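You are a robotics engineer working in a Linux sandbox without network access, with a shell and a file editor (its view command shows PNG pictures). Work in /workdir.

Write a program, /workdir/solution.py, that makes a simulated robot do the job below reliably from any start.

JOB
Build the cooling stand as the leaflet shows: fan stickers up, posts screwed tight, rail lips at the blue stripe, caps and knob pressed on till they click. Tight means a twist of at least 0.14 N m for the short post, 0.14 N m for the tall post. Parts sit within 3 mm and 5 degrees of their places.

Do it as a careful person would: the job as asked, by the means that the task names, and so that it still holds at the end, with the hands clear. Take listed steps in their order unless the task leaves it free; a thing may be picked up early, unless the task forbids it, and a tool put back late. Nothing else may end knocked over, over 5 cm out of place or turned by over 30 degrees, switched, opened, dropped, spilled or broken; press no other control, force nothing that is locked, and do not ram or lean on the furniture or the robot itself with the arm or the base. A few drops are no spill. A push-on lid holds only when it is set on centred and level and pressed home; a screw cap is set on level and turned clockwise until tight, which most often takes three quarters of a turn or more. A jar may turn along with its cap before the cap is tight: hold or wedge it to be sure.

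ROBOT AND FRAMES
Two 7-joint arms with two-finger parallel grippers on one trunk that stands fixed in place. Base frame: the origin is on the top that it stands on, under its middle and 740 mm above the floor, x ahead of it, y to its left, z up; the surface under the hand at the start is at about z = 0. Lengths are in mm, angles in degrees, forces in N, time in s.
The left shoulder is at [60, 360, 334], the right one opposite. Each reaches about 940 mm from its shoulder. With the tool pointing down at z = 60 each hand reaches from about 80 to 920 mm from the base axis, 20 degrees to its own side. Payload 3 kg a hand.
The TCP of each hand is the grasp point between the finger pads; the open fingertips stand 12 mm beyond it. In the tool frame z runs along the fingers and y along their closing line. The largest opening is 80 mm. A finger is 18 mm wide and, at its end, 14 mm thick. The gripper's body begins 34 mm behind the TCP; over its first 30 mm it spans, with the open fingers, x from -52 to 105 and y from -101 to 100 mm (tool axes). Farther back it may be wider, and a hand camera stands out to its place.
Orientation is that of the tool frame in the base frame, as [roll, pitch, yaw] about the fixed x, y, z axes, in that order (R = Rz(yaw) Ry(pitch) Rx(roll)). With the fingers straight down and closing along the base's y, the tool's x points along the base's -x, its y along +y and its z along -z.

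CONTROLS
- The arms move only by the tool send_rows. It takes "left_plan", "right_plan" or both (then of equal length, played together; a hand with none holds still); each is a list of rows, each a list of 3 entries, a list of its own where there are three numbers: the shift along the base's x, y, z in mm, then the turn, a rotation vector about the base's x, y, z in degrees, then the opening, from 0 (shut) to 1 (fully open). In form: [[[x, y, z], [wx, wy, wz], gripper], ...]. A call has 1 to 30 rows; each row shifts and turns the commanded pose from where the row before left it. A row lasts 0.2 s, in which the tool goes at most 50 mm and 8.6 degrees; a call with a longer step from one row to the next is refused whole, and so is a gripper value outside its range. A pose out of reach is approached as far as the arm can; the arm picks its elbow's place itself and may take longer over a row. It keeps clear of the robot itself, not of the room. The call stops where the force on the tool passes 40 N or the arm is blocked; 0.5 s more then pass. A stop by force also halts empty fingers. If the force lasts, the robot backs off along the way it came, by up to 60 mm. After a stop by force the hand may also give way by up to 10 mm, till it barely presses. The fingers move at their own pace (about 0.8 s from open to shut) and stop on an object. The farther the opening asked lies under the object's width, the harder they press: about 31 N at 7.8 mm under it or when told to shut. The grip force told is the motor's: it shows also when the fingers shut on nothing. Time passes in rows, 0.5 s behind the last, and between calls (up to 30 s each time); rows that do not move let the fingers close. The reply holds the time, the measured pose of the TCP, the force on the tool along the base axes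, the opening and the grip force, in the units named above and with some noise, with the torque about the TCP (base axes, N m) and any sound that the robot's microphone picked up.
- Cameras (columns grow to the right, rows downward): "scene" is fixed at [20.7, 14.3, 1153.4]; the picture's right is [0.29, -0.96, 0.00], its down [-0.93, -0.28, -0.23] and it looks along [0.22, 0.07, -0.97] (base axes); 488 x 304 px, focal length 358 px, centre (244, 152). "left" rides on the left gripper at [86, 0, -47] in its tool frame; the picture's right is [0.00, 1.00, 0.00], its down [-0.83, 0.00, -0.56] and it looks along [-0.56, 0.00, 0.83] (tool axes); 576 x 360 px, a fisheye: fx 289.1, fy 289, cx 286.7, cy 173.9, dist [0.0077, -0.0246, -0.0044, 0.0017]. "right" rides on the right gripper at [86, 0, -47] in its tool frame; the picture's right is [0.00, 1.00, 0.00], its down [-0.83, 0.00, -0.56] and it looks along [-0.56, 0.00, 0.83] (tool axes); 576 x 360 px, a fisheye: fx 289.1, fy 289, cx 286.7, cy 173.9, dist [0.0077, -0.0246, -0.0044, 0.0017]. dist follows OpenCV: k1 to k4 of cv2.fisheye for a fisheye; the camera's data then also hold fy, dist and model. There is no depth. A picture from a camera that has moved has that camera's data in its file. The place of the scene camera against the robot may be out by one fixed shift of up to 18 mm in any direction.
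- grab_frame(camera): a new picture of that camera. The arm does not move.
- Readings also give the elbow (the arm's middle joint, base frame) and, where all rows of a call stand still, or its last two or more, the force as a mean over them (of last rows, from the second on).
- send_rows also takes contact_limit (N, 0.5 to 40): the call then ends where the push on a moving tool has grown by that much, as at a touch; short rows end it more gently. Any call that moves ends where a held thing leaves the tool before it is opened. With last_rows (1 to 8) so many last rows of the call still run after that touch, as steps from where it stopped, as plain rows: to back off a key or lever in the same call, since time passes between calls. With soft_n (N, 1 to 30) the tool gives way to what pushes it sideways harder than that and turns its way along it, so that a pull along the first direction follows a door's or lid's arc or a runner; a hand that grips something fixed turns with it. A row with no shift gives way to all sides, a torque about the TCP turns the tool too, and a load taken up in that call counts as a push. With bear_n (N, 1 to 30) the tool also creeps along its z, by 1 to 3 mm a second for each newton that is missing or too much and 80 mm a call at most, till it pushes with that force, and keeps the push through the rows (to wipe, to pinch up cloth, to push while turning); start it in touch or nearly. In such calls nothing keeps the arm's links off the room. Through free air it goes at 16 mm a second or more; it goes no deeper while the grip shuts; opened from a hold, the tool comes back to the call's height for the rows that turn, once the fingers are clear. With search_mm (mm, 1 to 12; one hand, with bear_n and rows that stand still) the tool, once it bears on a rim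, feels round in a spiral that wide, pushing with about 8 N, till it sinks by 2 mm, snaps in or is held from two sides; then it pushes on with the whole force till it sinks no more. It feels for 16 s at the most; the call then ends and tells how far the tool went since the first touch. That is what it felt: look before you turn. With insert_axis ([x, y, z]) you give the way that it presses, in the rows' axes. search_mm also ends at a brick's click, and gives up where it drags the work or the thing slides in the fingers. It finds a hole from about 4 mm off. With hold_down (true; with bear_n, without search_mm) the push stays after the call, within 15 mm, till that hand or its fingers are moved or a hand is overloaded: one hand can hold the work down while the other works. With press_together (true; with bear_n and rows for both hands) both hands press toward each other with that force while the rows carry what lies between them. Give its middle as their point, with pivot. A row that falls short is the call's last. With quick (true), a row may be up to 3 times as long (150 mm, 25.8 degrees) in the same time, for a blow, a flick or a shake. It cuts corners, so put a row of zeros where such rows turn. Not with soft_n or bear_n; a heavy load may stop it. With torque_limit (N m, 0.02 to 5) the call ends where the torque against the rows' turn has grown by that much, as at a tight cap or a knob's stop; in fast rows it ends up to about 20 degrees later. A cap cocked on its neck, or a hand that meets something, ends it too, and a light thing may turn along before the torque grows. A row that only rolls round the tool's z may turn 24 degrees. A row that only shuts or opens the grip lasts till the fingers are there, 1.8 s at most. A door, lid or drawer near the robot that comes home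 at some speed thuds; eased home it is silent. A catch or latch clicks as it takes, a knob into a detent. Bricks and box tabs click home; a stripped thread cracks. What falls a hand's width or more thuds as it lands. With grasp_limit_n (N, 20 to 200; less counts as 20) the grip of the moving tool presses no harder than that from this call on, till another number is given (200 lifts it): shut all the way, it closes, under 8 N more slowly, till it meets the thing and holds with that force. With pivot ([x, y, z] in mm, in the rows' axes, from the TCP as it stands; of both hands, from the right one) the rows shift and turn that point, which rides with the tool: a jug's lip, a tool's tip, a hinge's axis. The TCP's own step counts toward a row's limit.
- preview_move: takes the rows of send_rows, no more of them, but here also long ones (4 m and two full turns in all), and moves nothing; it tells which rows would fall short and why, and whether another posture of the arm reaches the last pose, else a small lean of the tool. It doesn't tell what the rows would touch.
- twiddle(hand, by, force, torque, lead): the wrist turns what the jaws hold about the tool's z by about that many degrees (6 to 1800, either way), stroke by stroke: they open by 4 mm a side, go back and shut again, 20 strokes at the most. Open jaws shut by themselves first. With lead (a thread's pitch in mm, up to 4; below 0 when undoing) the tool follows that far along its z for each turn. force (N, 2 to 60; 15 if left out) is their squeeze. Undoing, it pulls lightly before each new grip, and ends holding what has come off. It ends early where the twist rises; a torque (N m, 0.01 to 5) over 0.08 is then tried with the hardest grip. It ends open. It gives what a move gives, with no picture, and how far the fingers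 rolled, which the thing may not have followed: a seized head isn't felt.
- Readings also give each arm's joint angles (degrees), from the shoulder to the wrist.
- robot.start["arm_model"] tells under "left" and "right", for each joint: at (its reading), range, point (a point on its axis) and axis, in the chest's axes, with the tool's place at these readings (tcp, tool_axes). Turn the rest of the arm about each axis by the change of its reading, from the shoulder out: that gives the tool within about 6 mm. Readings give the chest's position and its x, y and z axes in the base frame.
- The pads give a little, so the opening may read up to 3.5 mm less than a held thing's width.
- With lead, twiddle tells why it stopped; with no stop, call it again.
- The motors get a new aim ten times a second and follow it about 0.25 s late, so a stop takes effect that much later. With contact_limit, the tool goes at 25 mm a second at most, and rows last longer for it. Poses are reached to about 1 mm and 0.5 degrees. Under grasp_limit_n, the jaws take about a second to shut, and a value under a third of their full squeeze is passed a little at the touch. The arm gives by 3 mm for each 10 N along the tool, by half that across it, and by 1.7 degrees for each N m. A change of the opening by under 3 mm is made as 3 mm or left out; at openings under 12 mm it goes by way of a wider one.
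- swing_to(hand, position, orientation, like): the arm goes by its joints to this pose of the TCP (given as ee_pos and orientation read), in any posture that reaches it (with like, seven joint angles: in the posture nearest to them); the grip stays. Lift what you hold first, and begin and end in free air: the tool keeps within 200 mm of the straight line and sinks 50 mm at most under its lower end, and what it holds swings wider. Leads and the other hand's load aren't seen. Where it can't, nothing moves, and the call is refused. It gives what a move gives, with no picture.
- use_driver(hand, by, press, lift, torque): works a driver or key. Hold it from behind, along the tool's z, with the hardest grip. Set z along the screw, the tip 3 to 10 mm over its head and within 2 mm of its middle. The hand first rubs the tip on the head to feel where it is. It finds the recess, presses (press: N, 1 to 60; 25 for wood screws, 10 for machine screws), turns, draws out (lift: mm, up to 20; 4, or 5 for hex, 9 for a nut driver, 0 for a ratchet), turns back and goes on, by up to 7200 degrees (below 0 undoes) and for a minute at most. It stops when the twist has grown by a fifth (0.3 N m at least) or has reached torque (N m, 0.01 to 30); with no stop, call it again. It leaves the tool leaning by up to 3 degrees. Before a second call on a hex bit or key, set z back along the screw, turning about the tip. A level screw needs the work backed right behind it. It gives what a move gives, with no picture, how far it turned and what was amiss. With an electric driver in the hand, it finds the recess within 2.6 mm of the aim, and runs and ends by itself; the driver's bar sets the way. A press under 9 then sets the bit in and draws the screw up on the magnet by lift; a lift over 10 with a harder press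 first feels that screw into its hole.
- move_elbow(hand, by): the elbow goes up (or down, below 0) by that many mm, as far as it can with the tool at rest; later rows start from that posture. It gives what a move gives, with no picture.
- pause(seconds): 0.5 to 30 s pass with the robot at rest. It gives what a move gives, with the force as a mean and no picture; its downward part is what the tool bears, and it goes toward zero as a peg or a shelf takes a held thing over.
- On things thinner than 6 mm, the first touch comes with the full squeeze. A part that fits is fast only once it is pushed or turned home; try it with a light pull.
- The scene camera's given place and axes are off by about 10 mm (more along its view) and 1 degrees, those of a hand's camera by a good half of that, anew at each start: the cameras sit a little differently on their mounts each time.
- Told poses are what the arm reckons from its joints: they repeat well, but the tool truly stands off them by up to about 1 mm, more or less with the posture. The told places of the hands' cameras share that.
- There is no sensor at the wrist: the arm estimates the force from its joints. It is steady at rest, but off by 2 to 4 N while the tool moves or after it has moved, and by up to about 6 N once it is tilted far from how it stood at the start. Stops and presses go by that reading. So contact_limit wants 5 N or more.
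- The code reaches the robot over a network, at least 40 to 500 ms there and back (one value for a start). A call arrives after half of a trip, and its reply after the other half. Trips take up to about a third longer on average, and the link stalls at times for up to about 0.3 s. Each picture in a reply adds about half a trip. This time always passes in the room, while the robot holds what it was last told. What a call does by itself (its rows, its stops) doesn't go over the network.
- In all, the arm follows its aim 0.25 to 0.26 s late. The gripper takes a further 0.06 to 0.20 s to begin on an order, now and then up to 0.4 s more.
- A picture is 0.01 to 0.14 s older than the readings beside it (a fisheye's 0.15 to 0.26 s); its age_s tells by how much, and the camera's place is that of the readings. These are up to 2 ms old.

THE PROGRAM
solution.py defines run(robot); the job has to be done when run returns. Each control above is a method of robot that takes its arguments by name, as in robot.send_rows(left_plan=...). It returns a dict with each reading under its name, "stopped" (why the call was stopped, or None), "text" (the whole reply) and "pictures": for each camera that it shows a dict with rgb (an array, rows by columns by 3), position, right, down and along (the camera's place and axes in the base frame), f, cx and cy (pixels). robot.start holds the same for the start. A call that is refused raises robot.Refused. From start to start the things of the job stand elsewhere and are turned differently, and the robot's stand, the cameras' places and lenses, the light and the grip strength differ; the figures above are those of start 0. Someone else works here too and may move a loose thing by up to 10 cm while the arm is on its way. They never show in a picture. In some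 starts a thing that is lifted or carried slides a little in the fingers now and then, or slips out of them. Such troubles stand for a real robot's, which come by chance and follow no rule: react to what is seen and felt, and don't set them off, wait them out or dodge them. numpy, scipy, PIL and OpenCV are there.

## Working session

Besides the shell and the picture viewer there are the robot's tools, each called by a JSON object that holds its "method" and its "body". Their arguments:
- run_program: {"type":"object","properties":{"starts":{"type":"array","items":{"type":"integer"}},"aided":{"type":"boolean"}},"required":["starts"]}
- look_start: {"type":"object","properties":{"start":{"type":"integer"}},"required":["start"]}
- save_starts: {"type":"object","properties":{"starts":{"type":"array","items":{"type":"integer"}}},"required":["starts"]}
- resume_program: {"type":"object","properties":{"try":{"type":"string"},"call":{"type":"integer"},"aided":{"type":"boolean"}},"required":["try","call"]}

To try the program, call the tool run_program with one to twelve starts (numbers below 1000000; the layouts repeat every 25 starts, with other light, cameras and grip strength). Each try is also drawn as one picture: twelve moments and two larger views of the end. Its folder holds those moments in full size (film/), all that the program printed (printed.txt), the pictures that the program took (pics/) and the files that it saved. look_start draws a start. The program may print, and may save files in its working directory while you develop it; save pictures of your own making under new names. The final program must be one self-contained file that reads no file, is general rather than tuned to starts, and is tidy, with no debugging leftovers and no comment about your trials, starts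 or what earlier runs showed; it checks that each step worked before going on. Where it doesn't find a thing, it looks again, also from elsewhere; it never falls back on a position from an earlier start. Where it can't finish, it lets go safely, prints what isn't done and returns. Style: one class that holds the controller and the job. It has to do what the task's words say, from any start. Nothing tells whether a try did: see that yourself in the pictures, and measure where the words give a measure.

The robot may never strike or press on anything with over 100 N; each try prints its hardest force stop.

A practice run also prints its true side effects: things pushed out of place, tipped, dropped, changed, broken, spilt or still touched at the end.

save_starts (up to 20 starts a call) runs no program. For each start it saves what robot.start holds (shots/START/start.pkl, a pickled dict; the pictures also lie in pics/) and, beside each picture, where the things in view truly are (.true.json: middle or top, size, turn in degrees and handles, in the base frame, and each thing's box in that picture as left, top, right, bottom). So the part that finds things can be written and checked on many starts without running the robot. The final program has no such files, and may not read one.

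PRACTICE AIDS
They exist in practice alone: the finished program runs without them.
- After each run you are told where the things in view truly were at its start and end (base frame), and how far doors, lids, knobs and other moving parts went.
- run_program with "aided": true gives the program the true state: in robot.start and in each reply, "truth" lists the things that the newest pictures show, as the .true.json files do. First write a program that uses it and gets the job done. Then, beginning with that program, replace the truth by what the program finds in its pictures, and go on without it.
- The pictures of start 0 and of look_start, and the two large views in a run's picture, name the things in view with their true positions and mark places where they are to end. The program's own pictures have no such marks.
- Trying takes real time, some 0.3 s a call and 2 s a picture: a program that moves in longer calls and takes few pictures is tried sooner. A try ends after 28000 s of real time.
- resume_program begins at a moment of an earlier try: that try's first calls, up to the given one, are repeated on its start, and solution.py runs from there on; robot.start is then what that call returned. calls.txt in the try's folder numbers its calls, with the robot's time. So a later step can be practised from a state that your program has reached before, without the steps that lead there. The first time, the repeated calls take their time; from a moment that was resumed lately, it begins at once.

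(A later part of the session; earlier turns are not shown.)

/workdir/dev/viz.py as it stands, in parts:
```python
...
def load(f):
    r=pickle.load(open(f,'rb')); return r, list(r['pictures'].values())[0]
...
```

```bash
cd /workdir && cat dev/exp_post2.py dev/data.py dev/t23.py; cat shots/0/pics/*scene*.true.json | head -c 3000
```

```text
def run(robot):
    s=X(robot); s.setup(1); s.wall=-800; h='left'; s.jaws[h]=0.; T=s.pose(h); print(s.joints(h))
    def z(tag):
        v=s.look(h,tag); print('   ',[(t['name'],t['centre'],t['foot_top_z'],t['yaw'],t['tilt']) for t in v.truth or [] if norm(np.array(t['centre'][:2])-T[:2,3])<10 or 'plate' in t['name']])
    try:
        s.send(h,STILL*3); s.say(h,'start')
        for k in range(16):
            for i in range(2):
                ok=s.send(h,[(np.zeros(3),np.array([0,0,-7.5]))]*8+STILL*2,torque_limit=.3); s.say(h,f' turn {k}.{i}')
                if not ok: break
            if not ok:
                s.send(h,STILL*3); s.say(h,' rest'); z('stop')
                for j in range(8):
                    s.send(h,[(np.zeros(3),np.array([0,0,-2.]))]*1+STILL*3); s.say(h,' more')
                z('more'); return
            s.grip(h,35); s.glide(h,T); s.say(h,' back')
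            if k%3==0: z('back')
            s.grip(h,0)
    finally: s.dump()
import sys,time; sys.path.insert(0,'/workdir/dev')
import numpy as np, pickle, cv2
from sol import *
from viz import grid
np.set_printoptions(suppress=True,precision=2,linewidth=190)
NAMES={'small fan':'fan','fan guard':'guard','pin cap':'cap','speed knob':'knob','cooler plate':'plate'}
def mkview(r,hand,mount=np.eye(4),table=None):
    p=r['pictures'][hand]; told=np.eye(4); told[:3,:3]=np.array([p['right'],p['down'],p['along']]).T; told[:3,3]=p['position']
    ro,pi,ya=r[hand+'_orientation']; tool=frame(r[hand+'_ee_pos'],ya,pi,ro)
    v=Record(hand=hand,rgb=p['rgb'].astype(np.float32),told=told,camera=told@mount,tool=tool,focal=np.array([p['f'],p['fy']]),centre=np.array([p['cx'],p['cy']]),dist=list(p['dist']),
       blockers=placed(finger_solids(r[hand+'_gripper_width']),tool)+CAMERA_STAND+ARM_BASE['left']+ARM_BASE['right'],tag=r.get('tag'),r=r)
    v.gradients=gradients(v.rgb); v.table=table_tint(v) if table is None else table; v.colours=colour_maps(v.rgb,v.table)
    return v
cal=pickle.load(open('/workdir/dev/cal.pkl','rb'))
def dataset(n,calibrated=True):
    st,log,truth=pickle.load(open(f'/workdir/runs/008_start{n}/data.pkl','rb')); V=[]; tab={}
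    for r in log:
        h=r['hand']; V.append(mkview(r,h,cal[n,h][1] if calibrated else np.eye(4),tab.get(h))); tab[h]=V[-1].table
    return st,V,truth
PAL=dict(green=(60,130,60),grey=(230,230,230),black=(160,0,160),red=(0,0,255),orange=(0,170,255),blue=(255,80,0))
def paint(c): return np.clip(sum(c[k][...,None]*np.array(PAL[k]) for k in PAL),0,255).astype(np.uint8)
def overlay(v,items,scale=3,crop=(150,130,430,360),gamma=.75):
    im=(255*(np.clip(v.rgb[:,:,::-1],0,255)/255)**gamma).astype(np.uint8)
    im=cv2.resize(im,None,fx=scale,fy=scale,interpolation=cv2.INTER_CUBIC)
    for m,P,bl in items:
        e=seen_edges(v,v.camera,m,P,bl)
        for p in project(v,carry(inv(v.camera)@P,e[:,0])): cv2.circle(im,tuple(np.round(((p+.5)*scale-.5)*4).astype(int)),3,(0,255,255),-1,shift=2)
    if crop: im=im[int(crop[1]*scale):int(crop[3]*scale),int(crop[0]*scale):int(crop[2]*scale)]
    return im[::-1,::-1].copy()
from data import *
import sol
def bev(kind,b):
    m=MODELS[kind]; so=[(p,h-[b*.4,b*.4,b],r) for p,h,r in m.solids]
    return model(' '.join(m.colours),so,(),15)
for run,n in (('015_start22',22),('016_start1',1)):
    log=pickle.load(open(f'/workdir/runs/{run}/log.pkl','rb')); st,V,T=dataset(n); tab={v.hand:v.table for v in V}
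    for r in log:
        if r['tag'].startswith('held'):
            k=r['tag'][5:]; h=r['hand']; v=mkview(r,h,cal[n,h][1],tab[h]); P=v.tool@r['grasp']; o=f'{k} {h[0]} '
            for b in (0,.25,.5):
                f=fit_pose([v],bev(k,b),P,(2.5,.7,2.5,.5,3,.5),pivot=v.tool@frame(carry(r['grasp'],middle(MODELS[k],np.eye(4)))))
                o+=f'| {(f.pose-P)[2,3]:5.2f} x{f.x[0]:5.2f} p{f.x[4]:5.1f} s{f.share:.2f} f{f.filled:.2f} '
            print(o)
{"time_s": 0.0, "things": [{"name": "cooler plate", "centre": [222.0, 151.0, 27.0], "size": [300.0, 190.0, 54.0], "yaw": -176.0, "tilt": 0, "foot_top_z": [0.0, 54.0], "box": [182, 113, 260, 214]}, {"name": "small fan", "centre": [241.0, 335.0, 8.0], "size": [50.0, 50.0, 15.0], "yaw": 141.0, "tilt": 0, "foot_top_z": [0.0, 15.0], "box": [160, 132, 181, 153]}, {"name": "fan guard", "centre": [361.0, 360.0, 16.0], "size": [50.0, 50.0, 8.0], "yaw": -89.0, "tilt": 0, "foot_top_z": [12.0, 20.0], "box": [165, 98, 184, 115]}, {"name": "small fan", "centre": [281.0, 421.0, 8.0], "size": [50.0, 50.0, 15.0], "yaw": 124.0, "tilt": 0, "foot_top_z": [0.0, 15.0], "box": [140, 115, 160, 134]}, {"name": "fan guard", "centre": [362.0, 445.0, 16.0], "size": [50.0, 50.0, 8.0], "yaw": -95.0, "tilt": 0, "foot_top_z": [12.0, 20.0], "box": [141, 91, 161, 109]}, {"name": "small fan", "centre": [359.0, 669.0, 8.0], "size": [50.0, 50.0, 15.0], "yaw": -126.0, "tilt": 0, "foot_top_z": [0.0, 15.0], "box": [80, 75, 100, 95]}, {"name": "fan guard", "centre": [360.0, 532.0, 16.0], "size": [50.0, 50.0, 8.0], "yaw": -82.0, "tilt": 0, "foot_top_z": [12.0, 20.0], "box": [117, 85, 135, 102]}, {"name": "lipped rail", "centre": [449.0, 407.0, 14.0], "size": [290.0, 24.0, 28.0], "yaw": -83.0, "tilt": 0, "foot_top_z": [0.0, 28.0], "box": [128, 71, 212, 91]},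 {"name": "plain rail", "centre": [481.0, -146.0, 7.0], "size": [290.0, 24.0, 14.0], "yaw": -96.0, "tilt": 0, "foot_top_z": [0.0, 14.0], "box": [287, 95, 372, 133]}, {"name": "pin cap", "centre": [279.0, -228.0, 7.0], "size": [12.0, 12.0, 13.0], "yaw": -35.0, "tilt": 0, "foot_top_z": [0.0, 13.0]}, {"name": "short post", "centre": [400.0, -71.0, 13.0], "size": [25.0, 25.0, 51.0], "yaw": -160.0, "tilt": 90, "foot_top_z": [0.0, 25.0], "box": [297, 121, 306, 137]}, {"name": "short post", "centre": [294.0, -68.0, 13.0], "size": [25.0, 25.0, 51.0], "yaw": 64.0, "tilt": 90, "foot_top_z": [0.0, 25.0], "box": [286, 154, 301, 168]}, {"name": "tall post", "centre": [393.0, -242.0, 13.0], "size": [25.0, 25.0, 75.0], "yaw": -56.0, "tilt": 90, "foot_top_z": [0.0, 25.0], "box": [339, 140, 363, 153]}, {"name": "tall post", "centre": [340.0, -363.0, 13.0], "size": [25.0, 25.0, 75.0], "yaw": -84.0, "tilt": 90, "foot_top_z": [0.0, 25.0], "box": [372, 165, 397, 176]}, {"name": "speed knob", "centre": [407.0, 40.0, 8.0], "size": [20.0, 20.0, 16.0], "yaw": 162.0, "tilt": 0, "foot_top_z": [0.0, 16.0], "box": [267, 116, 273, 123]}, {"name": "leaflet", "centre": [633.0, 182.0, 133.0], "size": [420.0, 193.0, 265.0], "yaw": -92.0, "tilt": 0, "foot_top_z": [0.0, 265.0], "box": [182, 0, 322, 92]}]}
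```

View /workdir/start0/pics/000_scene.png

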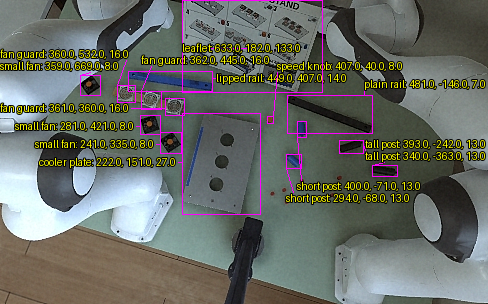

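```bash
cd /workdir && cut -c1-230 runs/017_start1/printed.txt | tail -32; echo; cut -c1-260 runs/016_start1/printed.txt | tail -40 | head -24; grep -h -o "heard[^|]*" runs/*/calls.log | sort | uniq -c; grep -h -A1 "search_mm" runs/*/calls.log | cut -c1-420 | head -12; grep -h -o "stopped[^|]*" runs/*/calls.log | sed 's/[0-9.]\+/N/g' | sort | uniq -c
```

```text
 turn 5.1: t213 p [-126.53  -72.39   64.4 ] F [-3.7, -1.7, 0.4] T [0.03, -0.14, 0.13] w 23.9 32.6 
 back: t218 p [-127.22  -72.47   64.9 ] F [0.5, -1.2, 0.9] T [0.03, -0.04, 0.08] w 35.0 0.0 
 turn 6.0: t222 p [-126.95  -72.24   65.1 ] F [0.6, -1.6, 0.3] T [0.2, -0.05, 0.04] w 23.9 33.4 
 turn 6.1: t226 p [-127.05  -72.25   64.9 ] F [0.2, -1.1, 0.6] T [0.11, -0.11, 0.11] w 23.9 32.9 
 back: t231 p [-127.3   -71.78   65.  ] F [0.7, -1.9, 0.2] T [0.25, 0.02, 0.11] w 35.0 0.1 
    [('cooler plate', [256.0, 40.0, 27.0], [0.0, 54.0], 173.0, 0), ('short post', [391.0, 97.0, 51.0], [26.0, 77.0], -22.0, 0)]
 turn 7.0: t236 p [-126.71  -71.7    64.8 ] F [1.4, -0.5, 0.3] T [0.12, 0.03, 0.05] w 23.9 32.8 
 turn 7.1: t239 p [-126.69  -71.9    64.6 ] F [1.5, -1.7, 0.4] T [0.15, 0.04, 0.16] w 23.9 33.1 
 back: t245 p [-127.17  -72.06   65.3 ] F [0.6, 0.2, 0.4] T [0.0, 0.04, -0.04] w 35.0 0.1 
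 turn 8.0: t250 p [-126.97  -72.04   65.1 ] F [0.1, -0.9, 1.1] T [0.12, -0.09, 0.08] w 23.9 32.6 
 turn 8.1: t252 p [-126.96  -72.14   64.9 ] F [0.4, 0.2, 2.1] T [0.16, -0.2, 0.0] w 23.9 32.9 
 back: t257 p [-127.38  -71.99   65.  ] F [0.7, -1.0, 1.7] T [0.03, 0.03, 0.09] w 35.0 0.1 
 turn 9.0: t261 p [-126.98  -71.94   64.8 ] F [1.1, -0.9, 1.4] T [0.03, -0.05, 0.14] w 23.9 32.6 
 turn 9.1: t265 p [-126.76  -72.11   64.6 ] F [0.9, -0.6, 1.1] T [0.08, 0.02, 0.02] w 23.9 33.6 
 back: t271 p [-127.34  -72.28   65.1 ] F [0.4, -1.6, 1.0] T [0.2, 0.1, 0.09] w 35.0 0.2 
    [('cooler plate', [256.0, 40.0, 27.0], [0.0, 54.0], 173.0, 0), ('short post', [391.0, 97.0, 50.0], [25.0, 76.0], -21.0, 0)]
 turn 10.0: t275 p [-127.15  -72.26   65.  ] F [2.1, -1.3, 1.1] T [0.09, 0.07, -0.02] w 23.9 33.2 
 turn 10.1: t279 p [-127.05  -72.25   64.8 ] F [0.8, 0.2, -0.1] T [0.14, 0.0, 0.01] w 23.9 33.6 
 back: t284 p [-127.09  -71.85   65.2 ] F [-0.3, -1.7, 0.9] T [0.26, -0.05, -0.02] w 35.0 0.0 
 turn 11.0: t289 p [-126.88  -71.93   65.1 ] F [0.4, -0.9, 0.4] T [0.22, -0.08, -0.02] w 23.9 33.1 
 turn 11.1: t292 p [-126.75  -72.21   65.  ] F [-0.5, -0.2, 2.2] T [0.13, -0.09, -0.03] w 23.9 33.5 stopped in row 8 (left hand): the torque grew by the amount asked; the commanded pose is now the measured one
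 rest: t293 p [-126.75  -72.21   65.  ] F [-0.1, -0.5, 1.7] T [0.14, -0.1, -0.01] w 23.9 32.8 
    [('cooler plate', [256.0, 40.0, 27.0], [0.0, 54.0], 173.0, 0), ('short post', [391.0, 97.0, 50.0], [24.0, 75.0], 106.0, 0)]
 more: t296 p [-126.75  -72.21   65.  ] F [0.1, -0.4, 1.3] T [0.12, -0.01, 0.35] w 23.9 33.0 
 more: t297 p [-126.75  -72.21   64.9 ] F [0.2, -0.6, 0.8] T [0.19, 0.05, 0.42] w 23.9 32.5 
 more: t299 p [-126.75  -72.21   64.9 ] F [-0.4, -0.9, 0.8] T [0.2, 0.0, 0.42] w 23.9 32.9 
 more: t300 p [-126.75  -72.21   64.9 ] F [-1.2, -1.1, 0.5] T [0.13, -0.09, 0.45] w 23.9 32.9 
 more: t302 p [-126.85  -72.22   64.9 ] F [-0.2, -0.7, 0.0] T [0.1, -0.05, 0.52] w 23.9 33.0 
 more: t303 p [-126.64  -72.3    64.9 ] F [-1.4, 0.0, 0.4] T [0.02, -0.08, 0.49] w 23.9 32.7 
 more: t304 p [-126.74  -72.31   65.  ] F [-0.5, -1.1, 0.8] T [0.14, -0.07, 0.45] w 23.9 33.2 
 more: t306 p [-126.85  -72.22   65.  ] F [-0.4, -0.5, 0.4] T [0.01, -0.02, 0.41] w 23.9 33.0 
    [('cooler plate', [256.0, 40.0, 27.0], [0.0, 54.0], 173.0, 0), ('short post', [391.0, 97.0, 50.0], [24.0, 75.0], 98.0, 0)]

===== knob
  part [-0.61  0.27  0.  ] 0.63 82
closed: t18 p [-126.12  138.32   14.1 ] F [0.2, 0.6, 0.4] T [-0.06, 0.02, 0.05] w 19.0 33.2 
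  hand [-1.14  0.58 -0.46 -0.18 -0.19  0.  ] [0.58 0.36 0.39 0.95 0.93 1.  ] 1.0 40  plate [-0.55  0.08  0.03  0.02  0.    0.01] 0.89 246
  hand [-0.3   0.26 -0.36 -0.09 -0.02  0.  ] [0.58 0.36 0.37 0.94 0.93 1.  ] 1.0 39  plate [-0.43  0.09  0.06  0.03 -0.01 -0.07] 0.75 202
above: t36 p [126.61  -0.37  54.62] F [0.2, 0.4, 0.5] T [-0.13, 0.01, 0.08] w 19.0 33.3 
  home z 40.19973112035238
down: t38 p [127.27  -0.9   49.72] F [1.2, 0.2, -0.9] T [-0.11, 0.23, 0.02] w 19.0 32.8 stopped in row 5 (right hand): the force on the tool changed by as much as was asked; the commanded pose now lies on the row's line, as far along as the tool got
bear: t41 p [128.08  -0.1   37.61] F [-2.2, -7.5, 29.6] T [-0.1, 0.15, 0.0] w 18.6 33.1 heard: snap
[('cooler plate', [0.0, 54.0], 173.0, 0), ('speed knob', [26.0, 42.0], 23.0, 0)]
===== short post
  part [0.24 0.18 0.17] 0.77 132
closed: t71 p [-126.38  236.83   17.55] F [0.4, -1.2, -0.8] T [0.15, 0.05, -0.08] w 23.9 32.7 
table: t92 p [-124.66  223.35   34.66] F [-0.2, 3.8, 1.1] T [-0.34, 0.08, 0.19] w 23.9 32.9 stopped in row 7 (right hand): the force on the tool changed by as much as was asked; the commanded pose now lies on the row's line, as far along as the tool got
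  vs plan -0.5
  part [-0.45 -0.39  0.  ] 0.67 137
closed: t123 p [-122.25  227.56   36.96] F [0.3, 0.2, 0.7] T [-0.19, 0.04, -0.02] w 23.9 32.9 
  hand [ 0.78  0.26 -0.76  0.26 -0.1  -0.01] [0.34 0.2  0.33 0.38 0.85 1.  ] 0.75 88  plate [ 0.41  0.59 -0.18 -0.01  0.    0.23] 0.93 421
  hand [-0.07 -0.23 -0.19 -0.15  0.07 -0.01] [0.34 0.19 0.32 0.39 0.86 1.  ] 0.72 89  plate [ 0.71  0.53 -0.14  0.01 -0.    0.13] 0.9 314
above: t141 p [-126.92  -72.42   75.06] F [1.1, -0.9, 0.6] T [0.0, 0.03, 0.07] w 23.9 33.1 
  home z 61.59592189820173
down: t143 p [-127.78  -72.83   65.36] F [-0.4, -0.9, 0.9] T [0.14, -0.12, 0.13] w 23.9 33.0 stopped in row 7 (left hand): the force on the tool changed by as much as was asked; the commanded pose now lies on the row's line, as far along as the tool got
twiddle: t206 p [-125.93  -75.74   62.36] F [1.4, 0.0, -0.1] T [0.05, 0.1, 0.07] w 37.6 0.1 fingers rolled: 1080.0 | strokes: 7
[('cooler plate', [0.0, 54.0], 174.0, 0), ('short post', [25.0, 76.0], 101.0, 0)]
      3 heard: snap
      2 heard: snap 
119 send_rows {'right_plan': (10, [0.0, 0.0, 0.0], [0.0, 0.0, 0.0], 0.0), 'bear_n': 10, 'search_mm': 4, 'insert_axis': [0, 0, -1]}
     t152.3 [286.6, 19.3, 41.6] [-178.3, 15.3, -4.4] F[0.3, 0.8, 2.1] T[-0.14, -0.19, -0.29] w49.3 g27.0 q[43, 21, 13, 142, 22, 25, -140] the right tool went since the first touch: [-1.7, -1.5, -29.3] | stopped in row 10 (right hand): it sank and bears again, or is held from two sides; the commanded pose is now the measured one
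--
115 send_rows {'left_plan': (10, [0.0, 0.0, 0.0], [0.0, 0.0, 0.0], 0.0), 'bear_n': 25, 'search_mm': 4}
     t442.9 [277.1, 118.1, 61.1] [179.9, 0.0, 24.5] F[1.2, 1.6, 3.2] T[-0.1, 0.14, 0.16] w11.2 g27.0 q[48, 6, 0, 168, 0, 6, -107] the left tool went since the first touch: [-2.8, -0.6, -6.6] | heard: snap | stopped in row 10 (left hand): it sank and bears again, or is held from two sides; the commanded pose is now the measured one
--
148 send_rows {'left_plan': (10, [0.0, 0.0, 0.0], [0.0, 0.0, 0.0], 0.0), 'bear_n': 25, 'search_mm': 4}
     t483.6 [311.2, 73.5, 61.1] [179.6, -0.1, 24.5] F[0.4, 2.8, 0.9] T[-0.2, 0.12, -0.03] w10.9 g27.0 q[45, 11, 3, 159, -3, 10, -104] the left tool went since the first touch: [-1.2, -0.6, -1.6] | heard: snap | stopped in row 10 (left hand): it sank and bears again, or is held from two sides; the commanded pose is now the measured one
      2 stopped in row N (left hand): it sank and bears again, or is held from two sides; the commanded pose is now the measured one
      5 stopped in row N (left hand): the force on the tool changed by as much as was asked; the commanded pose now lies on the row's line, as far along as the tool got
      1 stopped in row N (left hand): the torque grew by the amount asked; the commanded pose is now the measured one
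      1 stopped in row N (right hand): it sank and bears again, or is held from two sides; the commanded pose is now the measured one
      3 stopped in row N (right hand): the force on the tool changed by as much as was asked; the commanded pose now lies on the row's line, as far along as the tool got
      1 stopped in row N (right hand): the torque grew by the amount asked; the commanded pose is now the measured one
```

```bash
cd /workdir && cut -c1-220 runs/015_start22/printed.txt | head -60; python3 -c "
import pickle,collections
L=pickle.load(open('dev/layouts.pkl','rb'))
print(collections.Counter((t['name'],t['tilt']) for n in range(25) for t in L[n]))"
```

```text
===== cap right 9.2 (0,)
  part [-0.02  0.24  0.    0.    0.    0.  ] 0.65 78
closed: t309 p [190.38 -22.04  14.2 ] F [-0.1, 0.0, 1.8] T [0.12, -0.14, -0.15] w 10.9 27.3 
  hand [-0.41 -0.35 -0.79  0.11 -0.12  0.  ] [0.75 0.6  0.58 0.99 0.99 1.  ] 0.97 32  plate [-1.23 -0.44  0.11  0.    0.01 -0.15] 0.88 262
  hand [-0.79 -0.34 -0.34  0.09 -0.09  0.  ] [0.7  0.55 0.54 0.99 0.99 1.  ] 0.94 33  plate [-1.49 -0.56  0.19 -0.01  0.02 -0.12] 0.9 223
above: t326 p [-94.93 -19.    72.4 ] F [-0.4, 0.6, 1.0] T [-0.1, -0.12, -0.25] w 10.9 26.9 
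step 5: t328 p [-95.78 -19.58  67.3 ] F [-0.6, 1.2, 2.1] T [-0.07, 0.01, -0.09] w 10.9 27.5 
step 3: t329 p [-96.36 -19.74  66.7 ] F [-1.9, 3.1, 4.2] T [-0.02, -0.01, -0.04] w 10.9 26.8 
step 1: t330 p [-96.35 -19.94  63.9 ] F [-1.8, 3.7, 2.5] T [-0.02, -0.02, -0.08] w 10.9 26.8 
step -1: t331 p [-96.25 -19.93  62.7 ] F [-1.4, 2.9, 3.9] T [0.01, -0.05, -0.04] w 10.9 27.5 
step -3: t332 p [-96.35 -19.84  62.6 ] F [-1.9, 1.1, 8.1] T [-0.01, -0.04, -0.04] w 10.9 27.2 
step -5: t334 p [-96.55 -19.86  62.5 ] F [-3.1, -0.9, 12.6] T [-0.03, -0.02, -0.03] w 10.9 26.5 
step -7: t335 p [-96.64 -19.97  62.3 ] F [-1.7, -1.7, 16.5] T [-0.1, -0.02, -0.05] w 10.9 26.6 
left to go 0.34102458725548956
open: t338 p [-95.5  -19.36  62.4 ] F [-0.5, 0.7, 1.6] T [-0.06, -0.14, -0.07] w 21.8 0.0 
===== cap left 9.4 (0,)
  part [ 0.41 -0.44  0.    0.    0.    0.  ] 0.87 78
closed: t369 p [302.12  16.25  13.7 ] F [0.4, 1.6, 0.0] T [-0.15, -0.07, 0.18] w 11.2 26.5 
  hand [ 0.59 -0.61 -0.37  0.08  0.05  0.  ] [0.96 0.36 0.64 0.99 0.99 1.  ] 0.88 34  plate [-0.69  0.07  0.32 -0.   -0.03 -0.07] 0.86 325
  hand [ 0.27  0.18 -0.56 -0.01  0.1   0.  ] [0.94 0.37 0.64 0.99 0.99 1.  ] 0.97 34  plate [-1.07  0.22 -0.02  0.01 -0.05 -0.05] 0.89 305
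above: t393 p [-57.69  20.96  71.2 ] F [1.0, 0.5, -0.2] T [0.08, 0.09, 0.11] w 11.2 27.0 
step 5: t394 p [-56.73  21.45  67.1 ] F [-3.7, -1.6, 6.3] T [0.06, 0.08, 0.22] w 11.2 26.9 
step 3: t395 p [-56.64  20.46  64.9 ] F [-4.7, -1.7, 4.2] T [0.11, 0.15, 0.29] w 11.2 27.4 
step 1: t396 p [-56.65  20.56  62.5 ] F [-2.3, -0.7, 3.1] T [0.01, 0.11, 0.3] w 11.2 27.6 
step -1: t398 p [-56.65  20.56  62.3 ] F [-3.9, -0.4, 10.2] T [0.02, 0.13, 0.29] w 11.2 27.1 
step -3: t399 p [-56.65  20.56  62.2 ] F [-6.0, -0.1, 17.5] T [0.01, 0.14, 0.3] w 11.2 26.4 
step -5: t400 p [-56.74  20.45  61.2 ] F [-10.1, -1.5, 21.5] T [0.07, 0.17, 0.34] w 11.2 27.0 heard: snap
step -7: t402 p [-56.74  20.45  61.2 ] F [-11.2, -1.1, 30.2] T [0.06, 0.18, 0.36] w 11.2 26.8 
left to go -0.05611024065147063
open: t406 p [-56.64  20.46  61.2 ] F [0.3, -0.1, 2.0] T [0.05, 0.02, 0.31] w 22.1 0.0 
===== cap left 10.3 (0,)
  part [-0.4  -0.31  0.    0.    0.    0.  ] 0.81 78
closed: t426 p [238.72  13.26  14.  ] F [-0.7, -0.3, 0.4] T [0.0, -0.06, 0.2] w 11.2 27.1 
  hand [ 1.3  -0.14 -0.78  0.01  0.13  0.  ] [0.92 0.38 0.65 1.   0.99 1.  ] 0.97 35  plate [-1.39  0.09  0.13  0.   -0.02  0.01] 0.92 270
  hand [ 0.48 -0.28 -0.57  0.05  0.06  0.  ] [0.89 0.32 0.61 0.99 0.99 1.  ] 1.0 35  plate [-1.5   0.02  0.1   0.02 -0.04 -0.03] 0.95 232
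above: t439 p [-23.09 -17.    71.8 ] F [0.2, 0.9, 1.0] T [0.05, -0.06, 0.06] w 11.2 27.2 
search: t443 p [-22.25 -19.43  61.1 ] F [1.2, 1.6, 3.2] T [-0.1, 0.14, 0.16] w 11.2 27.0 the left tool went since the first touch: [-2.8, -0.6, -6.6] | heard: snap | stopped in row 10 (left hand): it sank and bears again
left to go -1.0270756351800614
open: t445 p [-22.26 -19.33  61.1 ] F [1.7, 1.3, 2.1] T [-0.05, 0.29, 0.24] w 22.1 0.1 
===== cap left 7.0 (0,)
  part [0.32 0.59 0.   0.   0.   0.  ] 0.79 78
closed: t463 p [354.16  -1.43  14.2 ] F [0.4, 0.9, 0.2] T [0.03, 0.0, -0.03] w 11.2 27.3 
  hand [-1.2   0.04 -0.76  0.05 -0.11  0.  ] [0.87 0.49 0.64 0.99 1.   1.  ] 0.85 34  plate [-1.65 -0.16 -0.06 -0.01 -0.01 -0.09] 0.91 298
  hand [-0.78  0.02 -0.94  0.05 -0.1   0.  ] [0.7  0.51 0.57 0.99 0.99 1.  ] 1.0 35  plate [-1.68 -0.23  0.03 -0.01  0.   -0.07] 0.9 255
above: t476 p [18.06 19.92 72.5 ] F [0.9, 0.4, 2.1] T [-0.02, -0.01, 0.14] w 11.2 27.1 
search: t484 p [18.87 18.79 61.1 ] F [0.4, 2.8, 0.9] T [-0.2, 0.12, -0.03] w 10.9 27.0 the left tool went since the first touch: [-1.2, -0.6, -1.6] | heard: snap | stopped in row 10 (left hand): it sank and bears again, 
left to go -1.5084470589089278
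open: t486 p [18.87 18.79 61.1 ] F [0.4, 2.3, 0.1] T [-0.27, 0.01, -0.04] w 21.8 0.0 
===== cap left 7.4 (0,)
  part [ 1.03 -0.42  0.    0.    0.    0.  ] 0.76 78
closed: t503 p [ 207.23 -133.34   14.5 ] F [1.4, 0.7, 0.9] T [0.08, 0.07, 0.04] w 11.2 26.8 
  hand [ 0.95  0.41 -0.3  -0.14  0.04  0.  ] [0.51 0.73 0.56 0.99 1.   1.  ] 0.71 34  plate [-1.43 -0.78  0.07 -0.01 -0.05 -0.1 ] 0.91 269
  hand [ 1.01  0.49 -0.38 -0.14  0.06  0.  ] [0.35 0.74 0.52 0.99 1.   1.  ] 0.97 35  plate [-1.43 -0.74  0.18 -0.01 -0.03 -0.11] 0.9 221
above: t516 p [ 53.91 -19.52  71.4 ] F [0.8, -0.6, 0.6] T [0.1, 0.12, -0.03] w 11.2 26.9 
bear: t519 p [ 53.28 -20.29  61.  ] F [-4.7, 8.6, 24.6] T [0.08, -0.08, 0.13] w 10.9 27.1 heard: snap
left to go -1.0902164423476464
open: t522 p [ 53.19 -20.4   61.  ] F [0.9, 0.2, 2.2] T [0.1, -0.09, 0.09] w 21.8 0.1 
===== cap left 4.0 (15, -15, 30, -30)
  part [-0.8   1.16  0.    0.    0.    0.  ] 0.62 78
closed: t540 p [407.32 -74.57  17.6 ] F [0.5, 0.9, -0.4] T [-0.1, 0.07, 0.21] w 11.2 27.3 
Counter({('pin cap', 0): 112, ('fan guard', 0): 75, ('small fan', 0): 74, ('short post', 90): 35, ('tall post', 90): 29, ('cooler plate', 0): 25, ('lipped rail', 0): 25, ('plain rail', 0): 25, ('short post', 0): 11, ('speed knob', 0): 7, ('leaflet', 0): 5, ('tall post', 0): 1})
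```

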